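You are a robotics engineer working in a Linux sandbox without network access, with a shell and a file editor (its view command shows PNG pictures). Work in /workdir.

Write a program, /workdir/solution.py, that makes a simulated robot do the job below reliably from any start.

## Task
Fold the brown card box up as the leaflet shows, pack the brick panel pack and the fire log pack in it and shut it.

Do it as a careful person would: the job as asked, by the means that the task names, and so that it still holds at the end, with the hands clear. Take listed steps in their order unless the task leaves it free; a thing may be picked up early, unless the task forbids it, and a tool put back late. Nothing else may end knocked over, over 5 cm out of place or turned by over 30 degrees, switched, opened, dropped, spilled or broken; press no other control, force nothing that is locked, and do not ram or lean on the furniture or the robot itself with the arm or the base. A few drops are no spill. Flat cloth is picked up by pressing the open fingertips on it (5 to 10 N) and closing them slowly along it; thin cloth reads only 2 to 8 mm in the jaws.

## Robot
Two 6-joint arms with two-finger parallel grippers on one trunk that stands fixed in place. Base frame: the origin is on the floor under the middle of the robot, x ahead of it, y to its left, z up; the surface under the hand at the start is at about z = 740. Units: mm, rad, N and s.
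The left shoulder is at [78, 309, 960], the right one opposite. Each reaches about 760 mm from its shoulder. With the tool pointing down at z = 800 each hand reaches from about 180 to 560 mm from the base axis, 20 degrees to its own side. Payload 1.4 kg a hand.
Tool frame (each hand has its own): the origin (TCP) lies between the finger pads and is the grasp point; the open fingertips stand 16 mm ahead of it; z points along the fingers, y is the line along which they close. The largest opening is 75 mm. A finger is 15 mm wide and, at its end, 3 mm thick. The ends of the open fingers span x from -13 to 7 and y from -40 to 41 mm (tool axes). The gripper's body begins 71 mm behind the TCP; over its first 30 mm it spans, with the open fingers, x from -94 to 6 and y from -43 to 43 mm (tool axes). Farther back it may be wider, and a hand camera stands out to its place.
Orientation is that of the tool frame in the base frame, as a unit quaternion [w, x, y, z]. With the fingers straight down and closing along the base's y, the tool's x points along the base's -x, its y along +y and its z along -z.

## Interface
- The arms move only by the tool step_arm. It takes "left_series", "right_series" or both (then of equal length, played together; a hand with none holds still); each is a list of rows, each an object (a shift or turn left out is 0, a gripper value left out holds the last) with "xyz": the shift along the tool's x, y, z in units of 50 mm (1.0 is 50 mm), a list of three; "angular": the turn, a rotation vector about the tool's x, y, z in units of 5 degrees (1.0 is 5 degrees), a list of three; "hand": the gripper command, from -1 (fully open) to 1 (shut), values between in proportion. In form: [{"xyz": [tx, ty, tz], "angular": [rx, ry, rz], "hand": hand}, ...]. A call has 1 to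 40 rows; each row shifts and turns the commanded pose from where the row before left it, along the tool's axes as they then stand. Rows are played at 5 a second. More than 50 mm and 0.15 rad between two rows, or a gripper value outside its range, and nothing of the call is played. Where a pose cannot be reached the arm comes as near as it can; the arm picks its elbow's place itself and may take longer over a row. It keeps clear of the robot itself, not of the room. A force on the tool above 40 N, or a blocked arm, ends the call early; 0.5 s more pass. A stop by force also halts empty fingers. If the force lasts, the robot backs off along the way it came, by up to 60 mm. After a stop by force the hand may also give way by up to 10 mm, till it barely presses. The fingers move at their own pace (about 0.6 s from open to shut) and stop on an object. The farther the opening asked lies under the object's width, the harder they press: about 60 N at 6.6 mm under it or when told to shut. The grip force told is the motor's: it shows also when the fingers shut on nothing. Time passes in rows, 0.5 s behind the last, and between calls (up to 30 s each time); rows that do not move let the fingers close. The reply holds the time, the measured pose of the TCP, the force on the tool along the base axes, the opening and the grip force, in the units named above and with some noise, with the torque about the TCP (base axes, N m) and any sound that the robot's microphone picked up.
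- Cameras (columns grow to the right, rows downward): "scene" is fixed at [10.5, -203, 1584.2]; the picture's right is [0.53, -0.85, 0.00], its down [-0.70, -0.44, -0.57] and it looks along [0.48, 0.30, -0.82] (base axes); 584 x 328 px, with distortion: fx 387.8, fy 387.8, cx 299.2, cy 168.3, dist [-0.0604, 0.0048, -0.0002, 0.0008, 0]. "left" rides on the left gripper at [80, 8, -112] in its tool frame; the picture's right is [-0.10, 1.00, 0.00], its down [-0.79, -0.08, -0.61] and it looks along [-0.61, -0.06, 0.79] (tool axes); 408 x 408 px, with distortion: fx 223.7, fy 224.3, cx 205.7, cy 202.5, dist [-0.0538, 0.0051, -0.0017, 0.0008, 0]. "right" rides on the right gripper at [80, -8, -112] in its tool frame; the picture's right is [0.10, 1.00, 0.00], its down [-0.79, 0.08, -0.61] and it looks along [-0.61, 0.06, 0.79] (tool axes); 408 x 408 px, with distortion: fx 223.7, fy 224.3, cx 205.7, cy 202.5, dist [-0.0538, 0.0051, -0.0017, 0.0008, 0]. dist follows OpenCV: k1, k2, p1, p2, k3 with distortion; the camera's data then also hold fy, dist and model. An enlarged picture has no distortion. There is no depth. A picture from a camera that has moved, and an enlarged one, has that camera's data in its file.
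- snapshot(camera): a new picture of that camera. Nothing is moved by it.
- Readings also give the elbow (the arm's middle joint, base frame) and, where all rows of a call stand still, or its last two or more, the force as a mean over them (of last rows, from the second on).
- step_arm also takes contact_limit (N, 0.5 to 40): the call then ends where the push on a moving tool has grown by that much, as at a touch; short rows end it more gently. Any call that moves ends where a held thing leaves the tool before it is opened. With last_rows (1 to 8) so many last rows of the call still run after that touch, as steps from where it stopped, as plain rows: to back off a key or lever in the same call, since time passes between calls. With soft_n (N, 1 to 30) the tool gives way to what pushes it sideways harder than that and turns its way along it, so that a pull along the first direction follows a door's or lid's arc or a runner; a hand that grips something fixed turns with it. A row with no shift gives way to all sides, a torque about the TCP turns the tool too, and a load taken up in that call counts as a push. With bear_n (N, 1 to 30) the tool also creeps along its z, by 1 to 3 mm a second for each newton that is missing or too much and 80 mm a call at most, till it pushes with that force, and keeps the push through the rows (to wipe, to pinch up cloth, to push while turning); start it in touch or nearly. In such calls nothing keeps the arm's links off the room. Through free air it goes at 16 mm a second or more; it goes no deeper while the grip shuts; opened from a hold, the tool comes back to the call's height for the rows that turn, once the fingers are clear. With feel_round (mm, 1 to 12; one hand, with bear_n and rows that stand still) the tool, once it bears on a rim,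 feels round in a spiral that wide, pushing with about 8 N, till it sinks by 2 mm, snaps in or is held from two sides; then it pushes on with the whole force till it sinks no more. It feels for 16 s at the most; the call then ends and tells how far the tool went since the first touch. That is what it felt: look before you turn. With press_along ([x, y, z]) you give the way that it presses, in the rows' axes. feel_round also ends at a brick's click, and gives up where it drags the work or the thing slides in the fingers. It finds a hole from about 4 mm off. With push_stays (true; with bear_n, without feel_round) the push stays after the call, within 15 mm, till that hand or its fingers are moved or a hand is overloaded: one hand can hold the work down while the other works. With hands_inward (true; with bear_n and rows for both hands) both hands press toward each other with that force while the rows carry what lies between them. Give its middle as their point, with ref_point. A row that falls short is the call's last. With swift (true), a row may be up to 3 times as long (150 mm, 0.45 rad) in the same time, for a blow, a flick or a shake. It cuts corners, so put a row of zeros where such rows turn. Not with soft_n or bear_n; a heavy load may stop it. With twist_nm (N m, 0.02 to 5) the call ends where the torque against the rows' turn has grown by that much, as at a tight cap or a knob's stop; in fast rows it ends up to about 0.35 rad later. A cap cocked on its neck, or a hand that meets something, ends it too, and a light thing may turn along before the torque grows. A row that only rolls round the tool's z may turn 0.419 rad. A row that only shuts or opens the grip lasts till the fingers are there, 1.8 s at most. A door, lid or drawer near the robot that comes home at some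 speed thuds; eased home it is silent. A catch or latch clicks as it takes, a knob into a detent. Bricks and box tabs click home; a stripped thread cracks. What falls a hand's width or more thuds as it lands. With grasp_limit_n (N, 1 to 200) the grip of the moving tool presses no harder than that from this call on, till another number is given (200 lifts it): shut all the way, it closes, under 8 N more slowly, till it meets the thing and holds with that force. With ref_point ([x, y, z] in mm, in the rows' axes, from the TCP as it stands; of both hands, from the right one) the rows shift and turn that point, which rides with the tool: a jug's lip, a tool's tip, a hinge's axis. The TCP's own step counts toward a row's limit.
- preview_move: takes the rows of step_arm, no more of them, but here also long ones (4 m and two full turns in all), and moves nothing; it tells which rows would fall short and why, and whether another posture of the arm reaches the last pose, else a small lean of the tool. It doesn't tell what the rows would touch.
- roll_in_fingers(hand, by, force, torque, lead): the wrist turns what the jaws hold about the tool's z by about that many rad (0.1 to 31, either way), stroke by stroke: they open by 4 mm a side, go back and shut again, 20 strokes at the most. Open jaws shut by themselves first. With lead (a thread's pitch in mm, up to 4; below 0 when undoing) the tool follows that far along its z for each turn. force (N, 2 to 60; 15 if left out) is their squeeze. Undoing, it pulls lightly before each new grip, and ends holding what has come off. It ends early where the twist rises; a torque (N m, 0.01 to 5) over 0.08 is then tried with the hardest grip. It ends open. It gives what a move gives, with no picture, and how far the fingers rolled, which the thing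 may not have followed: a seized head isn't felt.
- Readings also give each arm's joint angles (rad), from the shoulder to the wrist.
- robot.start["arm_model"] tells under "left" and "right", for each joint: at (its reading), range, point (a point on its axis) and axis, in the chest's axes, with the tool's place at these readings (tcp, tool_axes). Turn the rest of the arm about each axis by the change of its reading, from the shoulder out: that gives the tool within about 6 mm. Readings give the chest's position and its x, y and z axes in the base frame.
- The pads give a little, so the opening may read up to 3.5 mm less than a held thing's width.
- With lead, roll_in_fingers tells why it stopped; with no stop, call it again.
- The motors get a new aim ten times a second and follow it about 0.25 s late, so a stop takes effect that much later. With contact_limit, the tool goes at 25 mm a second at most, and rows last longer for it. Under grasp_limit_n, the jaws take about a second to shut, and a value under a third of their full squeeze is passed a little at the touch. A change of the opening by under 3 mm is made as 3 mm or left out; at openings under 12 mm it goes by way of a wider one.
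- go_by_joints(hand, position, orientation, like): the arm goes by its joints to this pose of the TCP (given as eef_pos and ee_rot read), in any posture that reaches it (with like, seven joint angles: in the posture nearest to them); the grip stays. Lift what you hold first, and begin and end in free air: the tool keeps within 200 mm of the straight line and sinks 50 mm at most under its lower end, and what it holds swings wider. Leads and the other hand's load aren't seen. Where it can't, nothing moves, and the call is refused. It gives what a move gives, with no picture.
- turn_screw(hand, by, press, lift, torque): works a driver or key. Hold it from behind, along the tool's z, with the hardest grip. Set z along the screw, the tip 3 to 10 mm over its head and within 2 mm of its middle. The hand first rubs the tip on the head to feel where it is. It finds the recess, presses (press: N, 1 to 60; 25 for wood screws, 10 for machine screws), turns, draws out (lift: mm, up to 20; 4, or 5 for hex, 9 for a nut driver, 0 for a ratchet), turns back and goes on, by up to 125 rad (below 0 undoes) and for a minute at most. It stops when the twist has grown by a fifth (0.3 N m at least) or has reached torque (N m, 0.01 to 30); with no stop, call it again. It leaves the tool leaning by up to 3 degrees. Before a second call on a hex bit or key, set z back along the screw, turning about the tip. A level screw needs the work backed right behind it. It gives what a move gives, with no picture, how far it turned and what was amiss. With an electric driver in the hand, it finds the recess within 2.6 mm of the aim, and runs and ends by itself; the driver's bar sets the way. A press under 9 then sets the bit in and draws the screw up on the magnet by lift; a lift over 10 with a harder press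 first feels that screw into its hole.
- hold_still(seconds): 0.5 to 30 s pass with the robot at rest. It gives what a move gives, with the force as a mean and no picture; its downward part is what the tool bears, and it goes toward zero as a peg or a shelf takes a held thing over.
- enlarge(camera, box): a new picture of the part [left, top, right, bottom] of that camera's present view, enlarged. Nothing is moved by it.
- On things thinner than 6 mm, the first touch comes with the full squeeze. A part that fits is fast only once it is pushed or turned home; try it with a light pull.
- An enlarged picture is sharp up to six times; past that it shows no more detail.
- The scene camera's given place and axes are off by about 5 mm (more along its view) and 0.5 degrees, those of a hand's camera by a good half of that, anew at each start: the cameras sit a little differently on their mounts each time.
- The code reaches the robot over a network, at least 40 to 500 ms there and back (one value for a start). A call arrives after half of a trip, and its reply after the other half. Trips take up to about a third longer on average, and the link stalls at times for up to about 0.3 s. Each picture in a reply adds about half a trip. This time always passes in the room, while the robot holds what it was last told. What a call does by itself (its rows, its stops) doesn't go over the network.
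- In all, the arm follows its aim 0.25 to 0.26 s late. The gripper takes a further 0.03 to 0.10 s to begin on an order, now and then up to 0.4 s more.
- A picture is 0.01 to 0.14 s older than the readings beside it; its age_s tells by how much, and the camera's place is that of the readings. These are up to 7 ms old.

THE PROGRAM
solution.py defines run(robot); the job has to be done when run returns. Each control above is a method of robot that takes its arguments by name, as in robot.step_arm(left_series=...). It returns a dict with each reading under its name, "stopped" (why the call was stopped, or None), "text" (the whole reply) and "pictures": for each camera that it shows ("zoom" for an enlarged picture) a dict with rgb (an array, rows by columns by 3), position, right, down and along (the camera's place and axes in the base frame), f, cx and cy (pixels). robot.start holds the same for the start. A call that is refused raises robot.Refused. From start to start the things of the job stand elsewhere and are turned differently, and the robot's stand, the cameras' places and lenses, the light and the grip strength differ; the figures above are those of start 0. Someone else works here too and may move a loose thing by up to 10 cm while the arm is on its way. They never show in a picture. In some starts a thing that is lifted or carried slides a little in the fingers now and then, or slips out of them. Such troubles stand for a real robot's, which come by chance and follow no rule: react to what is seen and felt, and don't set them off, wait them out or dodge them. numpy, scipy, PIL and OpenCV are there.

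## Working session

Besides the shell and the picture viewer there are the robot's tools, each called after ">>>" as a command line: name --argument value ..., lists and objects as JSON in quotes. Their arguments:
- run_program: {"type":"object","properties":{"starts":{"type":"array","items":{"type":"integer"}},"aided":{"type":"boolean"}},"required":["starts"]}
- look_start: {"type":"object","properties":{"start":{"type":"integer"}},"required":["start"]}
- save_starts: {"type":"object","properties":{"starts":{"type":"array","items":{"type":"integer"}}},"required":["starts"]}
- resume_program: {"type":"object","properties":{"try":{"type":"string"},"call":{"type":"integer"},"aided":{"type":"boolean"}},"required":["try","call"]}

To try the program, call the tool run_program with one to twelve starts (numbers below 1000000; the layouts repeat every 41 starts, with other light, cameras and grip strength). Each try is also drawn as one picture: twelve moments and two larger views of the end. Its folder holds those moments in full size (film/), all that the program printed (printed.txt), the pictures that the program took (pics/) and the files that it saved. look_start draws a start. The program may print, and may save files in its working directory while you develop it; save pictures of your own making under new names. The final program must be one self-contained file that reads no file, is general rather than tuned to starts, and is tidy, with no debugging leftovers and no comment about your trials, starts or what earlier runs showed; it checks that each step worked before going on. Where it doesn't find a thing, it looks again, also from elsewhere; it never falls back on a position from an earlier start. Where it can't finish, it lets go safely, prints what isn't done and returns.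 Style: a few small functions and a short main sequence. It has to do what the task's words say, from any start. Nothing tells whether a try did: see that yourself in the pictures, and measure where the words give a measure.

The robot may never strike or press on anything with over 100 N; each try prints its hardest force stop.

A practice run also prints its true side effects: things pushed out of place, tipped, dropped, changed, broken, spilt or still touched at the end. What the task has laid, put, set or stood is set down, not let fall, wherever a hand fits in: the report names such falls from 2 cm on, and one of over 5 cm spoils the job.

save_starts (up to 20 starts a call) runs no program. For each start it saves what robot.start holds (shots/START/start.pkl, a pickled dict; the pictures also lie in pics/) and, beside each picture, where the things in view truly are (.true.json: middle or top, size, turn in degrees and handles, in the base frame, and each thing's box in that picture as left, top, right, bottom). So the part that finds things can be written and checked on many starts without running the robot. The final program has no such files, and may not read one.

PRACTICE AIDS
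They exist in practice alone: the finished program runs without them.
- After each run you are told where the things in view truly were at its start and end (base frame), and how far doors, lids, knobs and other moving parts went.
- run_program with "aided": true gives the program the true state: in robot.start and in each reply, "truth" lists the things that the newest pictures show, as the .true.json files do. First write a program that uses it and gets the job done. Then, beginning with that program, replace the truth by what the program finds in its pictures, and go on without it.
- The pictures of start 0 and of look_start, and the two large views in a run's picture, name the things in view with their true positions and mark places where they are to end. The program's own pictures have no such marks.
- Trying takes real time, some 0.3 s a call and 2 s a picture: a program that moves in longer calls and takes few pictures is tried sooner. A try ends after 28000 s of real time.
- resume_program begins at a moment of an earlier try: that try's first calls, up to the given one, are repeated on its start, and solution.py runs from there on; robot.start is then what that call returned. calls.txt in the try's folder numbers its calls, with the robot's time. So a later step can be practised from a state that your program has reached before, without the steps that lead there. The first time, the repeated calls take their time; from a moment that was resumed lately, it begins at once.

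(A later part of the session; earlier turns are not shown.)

```bash
cd /workdir && cat src/50_fold.py src/90_main.py
```

```text
# ---------------------------------------------------------------- moving the box

def drag(cell, place, force=9):
    """Slide the flat blank to that place with both hands' fingers pressed on it."""
    start, grips = cell.place, {}
    count = int(max(np.linalg.norm((place - start)[:2]) / 10, abs(place[2] - start[2]) / 4)) + 2
    for arm in cell.arms:
        v = min(100, max(30, (cell.edge - 20 - start[1]) / cosd(start[2]))) if arm is cell.left else -110
        ends = []
        for cell.place in (place, start):
            ends.append(cell.turn @ within_reach(arm, cell.turn.T @ tool(0, 12 * arm.sign), vec(0, v, 0), vec(0, v, 85)))
        hold(arm, 0, v, cell.turn.T @ ends[1], 85, force)
        grips[arm] = (v, arm.meant()[1], ends[0])
    series = {arm: [] for arm in grips}
    for share in np.arange(1, count + 1) / count:
        cell.place = start + (place - start) * share
        for arm, (v, first, last) in grips.items():
            R = first @ rmat(rvec(first.T @ last) * share)
            p = cell.at(0, v, THICK - foremost(R, -UP)[2])
            series[arm] += arm.rows(arm.line([(p, R)], 50), force * (0.55 * unit(p - arm.meant()[0]) - UP))
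    cell.play(series, rest=2)
    cell.play({arm: arm.rows(arm.line([(arm.pose()[0] + UP * z, None) for z in (4, 12, 85)], 20)) for arm in grips})


def shift(cell, place):
    """Take the box by its right side wall and slide it to that place."""
    arm, p, places = cell.right, vec(0, -76.5, 30), np.linspace(cell.place, place, 13)

    def poses(R, offset=0):
        return [(placed([p + offset], at)[0], rz(at[2]) @ R) for at in places]

    leaning = [tool(-lean, -lean / 4) for lean in range(0, 40, 4)]
    R = next((R for R in leaning if arm.reaches(poses(R)) and arm.reaches(poses(R, vec(0, -12, 60))[::12])), leaning[-1])
    away(cell.left)
    go(arm, p - [0, 7, 0], R, 90, grip=60)
    arm.follow([(p, None, 0 * UP, 14)])
    if arm.clasp(25) > 0.8:
        arm.move(*poses(R), settle=True)
        cell.place = place
    arm.run([arm.goal], grip=36, rest=3)
    rise(arm, 90)


def bring(cell, place):
    """See to it that the box lies at that place [x, y, heading]."""
    for _ in range(4):
        if np.linalg.norm((cell.place - place)[:2]) < 15 and abs(cell.heading - place[2]) < 6:
            return
        (shift if cell.angles['right side'] > 60 else drag)(cell, place)
        look(cell)
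    raise Failed('the box could not be moved to its place')


# ---------------------------------------------------------------- folding

def lift(arm, hinge, out, length, R, height=75, top=70, squeeze=7, force=3.5):
    """Raise a flap that lies flat: the pad of one open finger presses on its edge and swings it up."""
    cell = arm.cell
    R = within_reach(arm, R, hinge + out * length, hinge - out * 10 + UP * height)
    y = 20 * np.sign(R[:, 1] @ out)
    hinge = vec(*hinge[:2], 0) - foremost(R, -UP, (y,)) + UP * 3 * abs(R[2, 1])
    go(arm, hinge + out * (length + 7) + 5 * UP, R, height, grip=40)
    arm.follow([(hinge + out * (length + 7), None, -UP * down) for down in (1, 5)], pace=3, rest=2)
    hinge[2] = cell.local(arm.pose()[0])[2]
    for inward, down in ((4, 1.5), (2, 6), (squeeze, 6)):
        arm.follow([(hinge + out * length, None, -out * inward - UP * down)], pace=2, rest=2)
    steps = []
    for a in [4, *range(10, top + 1, 10)]:
        along, across = out * cosd(a) + UP * sind(a), UP * cosd(a) - out * sind(a)
        steps.append((hinge + along * length, None, across * min(a / 4, force) - along * squeeze))
    arm.follow(steps, pace=50, rest=0)


def swing(arm, name, along, radius, first, last, force=0):
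    """Push a flap round its crease with the shut fingers, from the first angle to the last; tells the way of the push."""
    (hinge, flat, square), R, steps = crease(name, arm.cell.angles, along), arm.cell.turn.T @ arm.meant()[1], []
    for a in np.linspace(first, last, int(abs(last - first) / 8) + 2):
        across = square * cosd(a) - flat * sind(a)
        p = hinge + radius * (flat * cosd(a) + square * sind(a)) - across * (THICK / 2 + foremost(R, across) @ across)
        steps.append((p, R, across * force * min(1, abs(a - first) / 50)))
    arm.follow(steps)
    return across


def fold_flap(arm, name, along, length, leaning, lean, radius, last, seconds):
    """Lift a flap, get behind it and bend it so far beyond its place that it springs back to it.
    leaning(degrees) gives the tool's axes with the wrist leaning away from the crease."""
    cell = arm.cell
    hinge, flat, _ = crease(name, cell.angles, along)
    if cell.angles[name] < 14:
        lift(arm, hinge, flat, length, leaning(cell.lift_lean), 85)
    behind = hinge + flat * (length + 11) + UP * 8
    go(arm, behind, within_reach(arm, leaning(lean), behind + UP * 65, hinge - flat * 35 + UP * 80), 75)
    arm.insist(swing(arm, name, along, radius, 12, last, 3), 3, 7)
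    cell.wait(seconds)
    swing(arm, name, along, radius, last, last / 2)
    cell.angles[name] = 0.645 * (last - 11)
    rise(arm, 85)


def fold_side(cell, arm):
    s = arm.sign
    hold(arm.other, 0, -27 * s, tool(-12, -17 * s))
    fold_flap(arm, arm.side + ' side', 0, 50.8, lambda lean: tool(0, lean * s), 20, 42, 139, 8)


def fold_wing(cell, arm):
    s = arm.sign
    hold(arm.other, 185, -25 * s, tool(-12, -17 * s), 85)
    fold_flap(arm, arm.side + ' wing', 182, 42.3, lambda lean: tool(0, lean * s), 14, 34, 154, 8)


def fold_tuck(cell):
    """The tuck is bent only part of the way, so that it later presses on the front wall and keeps the lid shut."""
    hold(cell.right, 150, 0, crosswise(0, -22), 85)
    fold_flap(cell.left, 'tuck', 0, 42.5, lambda lean: crosswise(0, lean), 20, 34, 100, 3)


def fold_ear(cell, arm, end):
    """Pinch an ear of a raised side and bend it in, while the other hand holds the box at its far end."""
    s, e, side, name = arm.sign, 1 if end == 'back' else -1, arm.side + ' side', f'{arm.side} {end} ear'

    def pose(lean, angle, tilt=84):
        R, t = panel_frames({side: tilt, name: angle})[name]
        x, z = vec(-e, 0, 0), vec(0, -s, 0)
        return R @ vec(90 * e, 106 * s, 1.4) + t, R @ np.c_[x, np.cross(z, x), z] @ ry(-lean)

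    def reached(lean):
        return [a for a in range(0 if e > 0 else 30, 151, 5) if arm.reaches([(cell.at(*pose(lean, a)[0]), cell.turn @ pose(lean, a)[1])])]

    lean = max((8, 12, 16) if e > 0 else (0,), key=lambda lean: len(reached(lean)))
    first, last = max(min(reached(lean), default=0), cell.angles[name]), max(reached(lean), default=0)
    if e > 0:
        hold(arm.other, -103, -45 * s, tool(-17, -25 * s, 90 * s), 90, 12)
    else:
        hold(arm.other, 135, -25 * s, tool(-10, -20 * s, 30 * s), 90, 12)
    go(arm, pose(lean, cell.angles[name], cell.angles[side])[0] + vec(0, 5 * s, 0), pose(lean, first)[1], 75, grip=60)
    arm.follow([(*pose(lean, first), 0 * UP, 10)], pace=8)
    if arm.clasp(20) > 0.8:
        arm.follow([(*pose(lean, a), 0 * UP) for a in np.linspace(first, last, 15)[1:]], pace=20)
        cell.wait(8)
        arm.follow([(*pose(lean, a, 86), 0 * UP) for a in np.linspace(last, last * 0.6, 5)[1:]], pace=20)
        cell.angles[name] = 0.645 * (last - 11)
    arm.run([arm.goal], grip=30, rest=2)
    rise(arm, 85)


def lift_front(cell):
    arm = cell.right
    hold(cell.left, 6, 32, crosswise(0, 24), 85)
    lift(arm, vec(-64, 0, 0), vec(-1, 0, 0), 106, crosswise(-8, -cell.lift_lean), top=60, squeeze=4, force=1.5)
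    arm.follow([(cell.local(arm.meant()[0]) + vec(-25, 0, 15), None, 0 * UP)])
    cell.angles['front'] = 30
    rise(arm, 110)


def roll_front(cell):
    """Push the lifted front wall up and curl its top and inner wall over the ears, till the open jaws straddle them."""
    arm = cell.right

    def finger(u, z, lean, opening=0, force=0, way=0):
        return (vec(u - opening / 2 * cosd(lean), 0, z - opening / 2 * sind(lean)), crosswise(-8 * ramp(u, -40, -120), -lean),
                force * vec(cosd(way), 0, sind(way)), opening)

    hold(cell.left, 6, 32, crosswise(0, 24), 85)
    go(arm, *finger(-185, 35, 20)[:2], 110)
    arc = [finger(-67 - 106 * cosd(a), 106 * sind(a) - 16, 20, 62 * (a > 55), 1.5, 90 - a) for a in (15, 25, 35, 45, 55, 60, 70, 80, 90)]
    for steps in ([finger(-185, 11, 20)] + arc[:5], arc[5:],
                  [finger(-48, 88, 20, 62, 3, -20), finger(-33, 78, 20, 62, 3.5, -45)],
                  [finger(-24, 68, 24, 62, 4, -70), finger(-21, 57, 25, 56, 4, -90)]):
        arm.follow(steps)
    cell.angles.update(front=90, top=90, inner=90)
    for step in ((-30, 54, 22, 56, 7, -110), (-38, 50, 20, 56, 8, -110), (-42, 44, 18, 56, 8, -110), (-44, 37, 15, 50, 8, -110),
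                 (-47, 30, 10, 44, 6, -110), (-42, 26, 12, 40, 2, -100)):
        arm.follow([finger(*step)], rest=2)
    away(cell.left)
    arm.follow([(vec(-65.4 - 29 * sind(lean) + opening / 2, 0, 24), crosswise(0, lean), -2 * UP, opening)
                for opening, lean in ((32, 5), (24, 10))], rest=3)


def lock_front(cell):
    """Squeeze the double wall and stroke it down till its tabs click into the floor; then press its top level."""
    arm, R = cell.right, crosswise()
    arm.follow([(vec(-53.4, 0, 22), R, -2 * UP, 24), (vec(-58.4, 0, 22), R, -UP)], rest=2)
    cell.play({arm: arm.with_grip(arm.rows([arm.goal], UP), 0)}, rest=2, grasp_limit_n=20)
    for grip, force in ((20, 14), (20, 22), (20, 28), (14, 28), (9, 28)):
        if cell.local(arm.pose()[0])[2] > 12:
            cell.play({arm: arm.rows([arm.goal], -force * UP)}, rest=2, grasp_limit_n=grip)
    p = vec(-60.4, 0, cell.local(arm.pose()[0])[2] + 4)
    arm.follow([(p, R, -12 * UP), (p, R, -3 * UP)], rest=2)
    arm.run([arm.goal], push=-UP, grip=19, rest=2)
    arm.run([arm.goal], grip=40, rest=3)
    rise(arm, 80)


def fold_front(cell):
    roll_front(cell)
    lock_front(cell)


def level_front(cell):
    arm, p = cell.right, vec(-57.5, 0, 55)
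    away(cell.left)
    go(arm, p + 6 * UP, crosswise(0, 0, 90), 75)
    for force in (2, 12, 20, 26):
        arm.follow([(p - 2 * UP, None, -UP * force)], pace=3, rest=2)
    arm.follow([(p, None, -10 * UP), (p, None, 0 * UP), (p + 12 * UP, None, 0 * UP)])


# ---------------------------------------------------------------- shutting

def steady(cell):
    """The right hand presses on the front wall, leaning out of the lid's way."""
    R = crosswise(-14, -44)
    p = vec(-60.5, 0, 53.6) - foremost(R, -UP) * [1, 0, 1]
    go(cell.right, p + 6 * UP, R, 80)
    cell.right.follow([(p, None, -UP * force) for force in (1, 5, 10)], pace=4)


def raise_lid(cell):
    """Pinch the tuck and lift the lid by it, so that the back wall's crease gives and a finger fits under the lid."""
    arm, bend = cell.left, cell.angles['tuck']

    def tuck(angle, along=16):
        back, turn = 0.92 * angle, min(angle + bend, 114)
        p = vec(64, 0, 1.4) + sum(r * vec(cosd(a), 0, sind(a)) for r, a in ((51, back), (118, angle), (along, turn)))
        return p, ry(90 - turn) @ crosswise(-26), vec(cosd(angle), 0, sind(angle)) * min(1.5, angle / 10)

    steady(cell)
    go(arm, *tuck(0, 55)[:2], 90, grip=28)
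    arm.follow([tuck(0, 18)], pace=8)
    arm.clasp(20)
    arm.follow([tuck(angle) for angle in (5, 12, 22, 32, 42, 52, 62, 70)])
    cell.wait(5)
    arm.follow([(*tuck(angle)[:2], 0 * UP) for angle in (60, 50, 40, 32)])
    arm.run([arm.goal], grip=30, rest=2)
    arm.follow([(*tuck(32, 65)[:2], 0 * UP)])
    cell.angles['back'] = 26


def on_lid(back, lid, along, force, lean=33, opening=68):
    """The step that puts the leading finger of the open left hand on the outside of the lid."""
    inward, ahead = vec(-sind(back + lid), 0, cosd(back + lid)), vec(-cosd(lean), 0, sind(lean))
    p = vec(64 + 51 * cosd(back) + along * cosd(back + lid), 0, 1.4 + 51 * sind(back) + along * sind(back + lid)) - inward * 1.4
    return p - ahead * (opening / 2 + (3 if ahead @ inward > 0 else 0)), crosswise(0, lean), inward * force, opening


def on_tuck(slope, bend, force, gap=0):
    """The step that puts the right hand's fingers on the outside of the tuck, with the back wall upright."""
    R, inward = crosswise(-14, -38), vec(-sind(slope + bend), 0, cosd(slope + bend))
    p = vec(66 + 118 * cosd(slope) + 27 * cosd(slope + bend), 0, 52.2 + 118 * sind(slope) + 27 * sind(slope + bend))
    return p - inward * (1.4 + gap + foremost(R, inward) @ inward), R, inward * force


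def shut_lid(cell):
    """The left hand swings the lid over and down; the right one bends the tuck in behind the front wall."""
    left, right = cell.arms
    steady(cell)
    go(left, vec(290, 0, 32), crosswise(0, 33), 135, grip=68)
    for steps in ([(18, 2, 112, 0), (28, 4, 100, 0.5)], [(42, 7, 88, 1), (56, 11, 76, 1)], [(70, 17, 65, 1.5), (82, 25, 62, 2)],
                  [(89, 35, 61, 2)], [(90, 46, 60, 2)], [(90, 56, 60, 2)]):
        left.follow([on_lid(*step) for step in steps], pace=8, rest=2)
    cell.angles.update(back=90, lid=60)
    right.follow([(vec(-66, 0, 58), None, 0 * UP), (vec(-100, 0, 66), None, 0 * UP), (vec(-100, 0, 105), on_tuck(0, 0, 0)[1], 0 * UP)])
    left.follow([on_lid(90, 64, 60, 2)], pace=8, rest=2)
    right.follow([on_tuck(154, 58, 0, gap=12)])
    right.settle()
    for slope, bend, force, counter in ((154, 62, 0.5, 0), (154, 78, 1.5, 0.5), (154, 92, 2.5, 1.5), (155, 105, 3.5, 2.5), (161, 104, 3.5, 2.5)):
        p, R, push, _ = on_lid(90, slope - 90, 60, 1.5, 33 - (slope - 154) * 0.8)
        cell.play({left: left.rows_through([(p, R, push - [counter, 0, 0])], 4),
                   right: right.rows_through([on_tuck(slope, bend, force)], 4)}, rest=2)
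    left.follow([on_lid(90, 77, 60, 3, 23)], pace=4, rest=2)
    right.follow([(vec(-70, 0, 64), None, 0 * UP), (vec(-100, 0, 70), None, 0 * UP)], pace=6)
    away(right)
    left.follow([on_lid(90, 90, 62, 3, 15)], pace=4, rest=2)
    left.follow([on_lid(90, 90, 62, 4.5, 15)], rest=25)
    cell.angles.update(lid=90, tuck=88)
    left.follow([on_lid(90, 90, 62, 0, 15), (vec(45, 0, 80), None, 0 * UP), (vec(80, 0, 160), None, 0 * UP)], pace=5)


# ---------------------------------------------------------------- the job

def fold(cell, place, least, action, *arguments):
    """Do the action with the box at that place, till a look shows the panels folded at least so far (name: angle)."""
    for cell.lift_lean in (12, 16, 9, 14, 12, 18):
        try:
            bring(cell, place)
            action(cell, *arguments)
        except Failed as trouble:
            print(trouble)
            let_go(cell)
        look(cell, least)
        if all(cell.angles[name] >= angle for name, angle in least.items()):
            return
    raise Failed(f'the {" and ".join(least)} would not stay folded')


def set_out(cell):
    """Find everything, slide the packs aside and the blank to where both hands can work on it."""
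    calibrate(cell)
    post(cell.left, 320, 260, 0, 20)
    cell.edge = left_edge(peer(cell.left))
    views = survey(cell)
    cell.middle = float(np.clip(cell.edge - 260, 0, 75))
    for name in PACKS:
        find_pack(cell, name, views)
    away(cell.left)
    cell.obstacles = map_obstacles(cell, views + overview(cell))
    y = min(30, cell.edge - 292)
    tall = cell.obstacles[(cell.obstacles[:, 2] > TABLE + 110) & (cell.obstacles[:, 1] > y - 300)]
    cell.lengthwise, cell.crosswise = vec(385, cell.middle, 0), vec(372, y, 90)
    cell.drawn_back = vec(np.clip(tall[:, 0].min(initial=999) - 135, 330, 372), y, 90)
    away(cell.left)
    for name, aside in zip(sorted(PACKS, key=lambda name: cell.packs[name][0] + cell.packs[name][1]), (410, 310)):
        park(cell, name, y - aside)
    look(cell)
    bring(cell, cell.lengthwise)
    calibrate(cell)


def fold_up(cell):
    """The leaflet's steps 2 to 6."""
    left, right = cell.arms
    for arm in (right, left):
        fold(cell, cell.lengthwise, {arm.side + ' side': 68}, fold_side, arm)
    for arm, end in ((left, 'back'), (right, 'back'), (right, 'front'), (left, 'front')):
        fold(cell, cell.lengthwise, {f'{arm.side} {end} ear': 60}, fold_ear, arm, end)
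    fold(cell, cell.drawn_back, {'front': 14}, lift_front)
    fold(cell, cell.drawn_back, {'front': 80, 'top': 60, 'inner': 70}, fold_front)
    fold(cell, cell.drawn_back, {'front': 80}, level_front)
    cell.angles.update({'left side': 89, 'right side': 89, 'front': 90, 'top': 90, 'inner': 90})
    for arm in (right, left):
        fold(cell, vec(310, np.clip(cell.edge - 242, 0, 100), 0), {arm.side + ' wing': 84}, fold_wing, arm)
    fold(cell, cell.crosswise, {'tuck': 40}, fold_tuck)


def fill(cell):
    for name in sorted(PACKS, key=lambda name: -cell.packs[name][1]):
        pack(cell, name, 27 if name == 'brick panel pack' else -29)


def shut(cell):
    fold(cell, cell.crosswise, {'back': 14}, raise_lid)
    fold(cell, cell.crosswise, {'back': 80, 'lid': 80}, shut_lid)


def run(robot):
    cell = Cell(robot)
    steps = {'setting out': set_out, 'folding the box': fold_up, 'packing': fill, 'shutting the lid': shut}
    try:
        for name, step in list(steps.items()):
            step(cell)
            del steps[name]
        print('The box is folded, packed and shut.')
    except Failed as trouble:
        let_go(cell)
        print(f'Not done: {", ".join(steps)} ({trouble}).')
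```

```bash
cd /workdir && cat src/25_sight.py src/30_calib.py
```

```text
# ---------------------------------------------------------------- seeing

def sample(image, xy, interpolation=cv2.INTER_LINEAR):
    xy = xy.astype(np.float32)
    return cv2.remap(image, xy[..., 0], xy[..., 1], interpolation)


def ramp(value, low, high):
    return np.clip((value - low) / (high - low), 0, 1)


class View:
    """A new picture, the place of its camera, and its colours against those of the table."""

    def __init__(self, cell, arm=None):
        camera = arm.side if arm else 'scene'
        self.pic = cell.robot.snapshot(camera=camera)['pictures'][camera]
        self.arm, self.joints = arm, arm and arm.joints()
        self.pose = arm.camera(self.joints) if arm else cam_pose(self.pic)
        self.hidden = np.zeros(self.pic['rgb'].shape[:2], np.uint8)
        for solid in hand_solids(arm.grip) if arm else []:
            outline = project(self.pic, np.c_[solid[:, :2], np.maximum(solid[:, 2], -125)], arm.mount)
            cv2.fillConvexPoly(self.hidden, cv2.convexHull(outline.clip(-999, 999).astype(np.int32)), 1)
        self.hidden = cv2.dilate(self.hidden, np.ones((15, 15)))
        self.measure(cell.white, camera)

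    def measure(self, whites, camera):
        tone = np.log(cv2.GaussianBlur(self.pic['rgb'].astype(np.float32), (0, 0), 0.7) + 8)
        if camera not in whites:
            grey = tone[(np.ptp(tone, axis=-1) < 0.3) & (self.hidden == 0)]
            whites[camera] = np.median(grey[grey.sum(1) > np.percentile(grey.sum(1), 60)], 0)
        r, g, b = np.moveaxis(tone - whites[camera], -1, 0)
        self.warm, self.red, self.light = r - b, r - g, (r + g + b) / 3

    def likeness(self, thing):
        """For each pixel from 1 (the thing's colour) to -1 (another); 0 where it can't be told."""
        lit = ramp(self.light, -1.4, -1.1)
        grey = (1 - ramp(np.abs(self.warm), 0.08, 0.34)) * (1 - ramp(np.abs(self.red), 0.08, 0.2)) * lit
        card = ramp(self.warm, 0.08, 0.34) * ramp(self.warm - 2 * self.red, -0.12, -0.02) * lit
        if thing == 'card':
            return card - grey
        if thing == 'brick panel pack':
            own = ramp(self.red, 0.12, 0.25) * ramp(2 * self.red - self.warm, 0.02, 0.15)
        else:
            own = ramp(-self.red, 0.06, 0.2) * ramp(-self.light, 0.3, 0.6)
        return own - 0.6 * card - 0.15 * grey

    def values(self, image, points):
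        """What the image holds where these points are seen; 0 where they are out of sight."""
        ahead = (points - self.pose[0]) @ self.pose[1]
        xy = project(self.pic, points, self.pose)
        xy[ahead[..., 2] < 0.6 * np.linalg.norm(ahead[..., :2], axis=-1)] = -9
        return sample((image * (self.hidden == 0)).astype(np.float32), xy)


def grid(centre, half, step):
    """Points on the table in a square round the centre; rows run along y."""
    ticks = np.arange(-(half // step), half // step + 1) * step
    x, y = np.meshgrid(centre[0] + ticks, centre[1] + ticks)
    return np.stack([x, y, np.full_like(x, TABLE, float)], -1)


class Chart:
    """A view's likeness to a thing, spread out on the table's plane."""

    def __init__(self, view, thing, centre, half, step):
        points = grid(centre, half, step)
        self.weight, self.corner, self.step = view.values(view.likeness(thing), points), points[0, 0, :2], step
        self.eye = view.pose[0]

    def silhouette(self, faces):
        mask = np.zeros(self.weight.shape, np.uint8)
        for face in faces:
            flat = self.eye[:2] + (face - self.eye)[:, :2] * (self.eye[2] - TABLE) / np.maximum(self.eye[2] - face[:, 2:], 20)
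            cv2.fillPoly(mask, [np.round((flat - self.corner) / self.step * 16).astype(np.int32)], 1, shift=4)
        return mask

    def match(self, faces):
        """The area of the thing's colour, less that of other colours, in the silhouette of these faces."""
        return float(np.vdot(self.weight, self.silhouette(faces))) * self.step ** 2


def placed(faces, place):
    turn = rz(place[2]).T
    return [face @ turn + vec(*place[:2], TABLE) for face in faces]


def search(views, thing, faces, centre, reach, headings):
    """The place [x, y, heading] within reach of the centre where the faces cover most of the thing's colour."""
    half = reach + 1.5 * np.abs(np.vstack(faces)).max()
    charts, points = [Chart(view, thing, centre, half, 4) for view in views], grid(centre, half, 4)[..., :2]
    near, found = np.abs(points - centre[:2]).max(-1) <= reach, []
    for heading in headings:
        there = placed(faces, (*centre[:2], heading))
        match = sum(cv2.filter2D(chart.weight, -1, chart.silhouette(there).astype(np.float32), borderType=cv2.BORDER_CONSTANT)
                    for chart in charts)[near]
        found.append((match.max(), *points[near][match.argmax()], heading))
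    return vec(*max(found)[1:])


def climb(score, x, steps):
    """Pattern search from x for the highest score, with ever finer steps."""
    best = score(x)
    for scale in (1, 0.5, 0.25, 0.125):
        for _ in range(12):
            before = best
            for step in np.diag(steps) * scale:
                best, x = max([(best, x), (score(x + step), x + step), (score(x - step), x - step)], key=lambda pair: pair[0])
            if best == before:
                break
    return x, best


def box_faces(angles):
    frames = panel_frames(angles)
    return [np.c_[panel[3], np.full(len(panel[3]), THICK / 2)] @ frames[name][0].T + frames[name][1]
            for name, panel in PANELS.items()]


def locate_box(cell, views, names=(), reach=130, turns=range(-48, 49, 6)):
    """Find the box, and how far the named panels are folded; these keep their angles where they can't be seen.
    Tells how well the pictures bear it out, from -1 to 1."""
    names, expected = list(names), vec(*[cell.angles[name] for name in names])
    place = search(views, 'card', box_faces(cell.angles), cell.place, reach, cell.heading + np.array(turns))
    charts = [Chart(view, 'card', place, 350, 1.25) for view in views]

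    def faces(x):
        return placed(box_faces({**cell.angles, **dict(zip(names, x[3:]))}), x)

    def score(x):
        there = faces(x)
        return sum(chart.match(there) for chart in charts) - 4 * np.abs(x[3:] - expected).sum() + 50 * x[3:].clip(max=0).sum()

    fits = []
    for start in (place, cell.place):
        x = np.r_[start, expected]
        for i in list(range(3, len(x))) * 2:
            x = max((np.r_[x[:i], angle, x[i + 1:]] for angle in [x[i], *range(0, 130, 8)]), key=score)
        fits.append(climb(score, x, [4, 4, 2] + [8] * len(names)))
    x = max(fits, key=lambda fit: fit[1])[0]
    cell.place = x[:3]
    cell.angles.update(zip(names, x[3:]))
    under = np.concatenate([chart.weight[chart.silhouette(faces(x)) > 0] for chart in charts])
    return under.sum() / (np.abs(under).sum() + 0.1 * len(under) + 1)


def pack_faces(name):
    length, width, height = PACKS[name]
    corners = block((-length / 2, length / 2), (-width / 2, width / 2), (0, height))
    return [corners[list(face)] for face in ((1, 3, 7, 5), (0, 1, 3, 2), (4, 5, 7, 6), (0, 1, 5, 4), (2, 3, 7, 6))]


def locate_pack(cell, views, name, centre, reach):
    """Look for the pack within reach of the centre; tells whether it is there."""
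    faces = pack_faces(name)
    place = search(views, name, faces, centre, reach, range(0, 180, 12))
    if np.abs(cell.local(vec(*place[:2], TABLE))[:2]).max() < 64:
        faces = [face + THICK * UP for face in faces]
    charts = [Chart(view, name, place, 100, 0.8) for view in views]
    place, _ = climb(lambda x: sum(chart.match(placed(faces, x)) for chart in charts), place, [4, 4, 6])
    cell.seen = share = max(chart.weight[chart.silhouette(placed(faces, place)) > 0].mean() for chart in charts)
    if share > 0.25:
        cell.packs[name] = place
    return share > 0.25


def left_edge(view):
    """The y at which the table ends on the left."""
    points = grid((430, 300), 200, 2)[:, 30:170]
    grey = view.values(-view.likeness('card'), points) > 0.7
    light = view.values(view.light, points)
    drop = np.where(grey[:-6] & grey[6:], light[:-6] - light[6:], 0).clip(-0.3, 0.3).mean(1)
    return points[3 + drop.argmax(), 0, 1]


def map_obstacles(cell, views):
    """Points in what stands on the table beside the box and the packs: where no view sees the bare table behind."""
    floor = grid((520, -290), 300, 5)
    bare = [cv2.erode(((view.likeness('card') < -0.6) & (view.light > -0.6) & (view.hidden == 0)).astype(np.uint8), np.ones((7, 7)))
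            for view in views]
    known = np.zeros(floor.shape[:2], np.uint8)
    for face in placed(box_faces(cell.angles), cell.place) + [placed(pack_faces(name), at)[0] for name, at in cell.packs.items()]:
        cv2.fillPoly(known, [np.round((face[:, :2] - floor[0, 0, :2]) / 5).astype(np.int32)], 1)
    solid, points = cv2.dilate(known, np.ones((7, 7))) == 0, []
    solid &= sum(view.values(np.ones_like(view.light), floor) > 0.5 for view in views) >= 2
    for height in range(5, 230, 10):
        for view, mask in zip(views, bare):
            solid &= view.values(mask, floor + UP * height) < 0.5
        points.append(floor[solid] + UP * height)
    return np.vstack(points)


# ---------------------------------------------------------------- calibration on the flat blank

def flat_outline(step=4):
    """Points on the outline of the flat blank, their outward normals, and whether they face open table."""
    sheet = np.zeros((2400, 4000), np.uint8)
    outlines = [panel[3] for panel in PANELS.values()]
    for outline, value in [(o, 1) for o in outlines] + [(o, 0) for o in SLOTS]:
        cv2.fillPoly(sheet, [np.round((np.array(outline) + [190, 150]) * 8).astype(np.int32)], value)

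    def card(p):
        return sheet[int((p[1] + 150) * 8), int((p[0] + 190) * 8)]

    points, normals, clear = [], [], []
    for outline in outlines + SLOTS:
        for a, b in zip(np.array(outline, float), np.roll(outline, -1, 0)):
            count, normal = int(np.linalg.norm(b - a) / step), unit(vec(b[1] - a[1], a[0] - b[0]))
            for p in a + np.outer((np.arange(count) + 0.5) / max(count, 1), b - a):
                if card(p - normal) != card(p + normal):
                    out = normal if card(p - normal) else -normal
                    points.append([*p, THICK])
                    normals.append([*out, 0])
                    clear.append(not card(p + 6 * out))
    return np.array(points), np.array(normals), np.array(clear)


FLAT = flat_outline()


PLACE_SPREAD = (30, 30, 6)


def fit_flat(cell, view):
    """The camera's pose in the frame of the flat blank, from the blank's edges; None if too few of them are found."""
    (points, normals, clear), pic, hidden = FLAT, view.pic, view.hidden
    rgb, pose = pic['rgb'].astype(np.float32), (cell.local(view.pose[0]), cell.turn.T @ view.pose[1])
    coarse = cv2.GaussianBlur((rgb[..., 0] - rgb[..., 2]) / (rgb.sum(-1) + 30), (0, 0), 0.7)
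    fine = cv2.GaussianBlur(rgb[..., 0] - rgb[..., 2], (0, 0), 0.6) / 400

    def moved(x):
        return pose[0] + x[:3], rmat(x[3:]) @ pose[1]

    x = np.zeros(6)
    for radius in (30, 22, 14, 8, 5, 3, 2, 2):
        uv = project(pic, points, moved(x))
        along = project(pic, points + np.cross(normals, UP), moved(x)) - uv
        out = unit(np.c_[along[:, 1], -along[:, 0]])
        out *= np.sign(((project(pic, points + normals, moved(x)) - uv) * out).sum(1))[:, None]
        seen = (uv > 3).all(1) & (uv < np.array(fine.shape[::-1]) - 4).all(1) & (clear | (radius < 6))
        seen &= ((points - moved(x)[0]) @ moved(x)[1][:, 2] > 20) & (sample(hidden, uv[None], cv2.INTER_NEAREST)[0] == 0)
        steps = np.arange(-radius - 1, radius + 1.1, 0.25)
        grid = uv[:, None] + steps[None, :, None] * out[:, None]
        profile = sample(coarse if radius > 2 else fine, grid)
        drop = (profile[:, :-8] - profile[:, 8:]) * (sample(hidden, grid, cv2.INTER_NEAREST)[:, 4:-4] == 0)
        best = np.argmax(drop * (1 - 0.4 * np.abs(steps[4:-4]) / radius), 1)
        use = seen & (drop[np.arange(len(best)), best] > 0.03)
        if use.sum() < 25:
            return None
        target = uv + steps[4:-4][best, None] * out

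        def misfit(x):
            return np.r_[((project(pic, points[use], moved(x)) - target[use]) * out[use]).sum(1), x[:3] / 20, x[3:] / 0.08]

        result = least_squares(misfit, x, loss='cauchy', f_scale=max(0.4, radius / 5), x_scale=[1, 1, 1, .005, .005, .005])
        x = result.x
    return moved(x) if np.sum(np.abs(misfit(x)[:-6]) < 0.8) > max(60, 0.6 * seen.sum()) else None


def solve_calibration(cell, sessions):
    """Joint offsets, camera mounts and arm feet that best explain the sessions, each of them a place of the blank
    and the looks (view, camera in the box frame) taken of it. Tells the last session's misfit, in expected errors."""
    spread = np.r_[np.tile([.015, .02, .03, .035, .035, .03, 2, 2, 2, .005, .005, .005, 6, 6, 6, .01, .01], 2),
                   np.tile(PLACE_SPREAD, len(sessions))]

    def misfit(x):
        y, errors = x * spread, [x]
        for arm, z in zip(cell.arms, y[:34].reshape(2, -1)):
            arm.offset, arm.base = z[:6], (z[12:15], rmat([*z[15:], 0]))
            arm.mount = (arm.given_mount[0] + z[6:9], rmat(z[9:12]) @ arm.given_mount[1])
        for (place, looks), change in zip(sessions, y[34:].reshape(-1, 3)):
            cell.place = place + change
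            for view, (position, R) in looks:
                p, axes = view.arm.camera(view.joints)
                lever = -view.arm.mount[0] @ view.arm.mount[1]
                errors += [(p + axes @ lever - cell.at(*position + R @ lever)) / 0.6, rvec(axes @ (cell.turn @ R).T) / 0.004]
        return np.concatenate(errors)

    errors = misfit(least_squares(misfit, np.zeros(len(spread))).x)
    return np.sqrt(np.mean(errors[-6 * len(sessions[-1][1]):] ** 2))


def looks_at_blank(arm):
    """Pictures of the flat blank with the hand turned every way, and where each was truly taken from."""
    cell, looks = arm.cell, []
    heading = np.degrees(np.arctan2(*(cell.origin - arm.points[0])[1::-1]))
    for u, v, z, *attitude in [(0, 0, 130, -20, 0, 0), (60, 40, 70, -12, 33, 40), (-40, 60, 60, -10, -28, -40),
                               (60, -40, 60, -10, 0, -70), (-30, -40, 60, -45, 0, 0), (0, 40, 50, 0, 10, 70)]:
        R = rz(heading) @ tool(*attitude)
        for back in range(0, 150, 30):
            p = cell.at(u, v, z) - rz(heading)[:, 0] * back
            q, miss = arm.ik(p, R, arm.goal, margin=0.12)
            if miss < 1:
                break
        if miss < 1 and room(arm, q, 0) > 8:
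            arm.travel(p, R, grip=0)
            view = peer(arm)
            looks.append((view, fit_flat(cell, view)))
    away(arm)
    return [look for look in looks if look[1]]


def calibrate(cell):
    """Find the flat blank, and use it to learn where the hands and their cameras truly are."""
    for attempt in range(4):
        views = overview(cell, aside=(0, 90, -90, 0)[attempt])
        if locate_box(cell, views + [View(cell)], reach=300, turns=range(-180, 180, 5)) < 0.3:
            continue
        for arm in cell.arms:
            away(arm)
        left, right = looks_at_blank(cell.left), looks_at_blank(cell.right)
        sessions = cell.sessions + [(cell.place, left + right)]
        if min(len(left), len(right)) >= 3 and solve_calibration(cell, sessions) < 2.5:
            cell.sessions = sessions
            return
    raise Failed('the flat box was not found')
```

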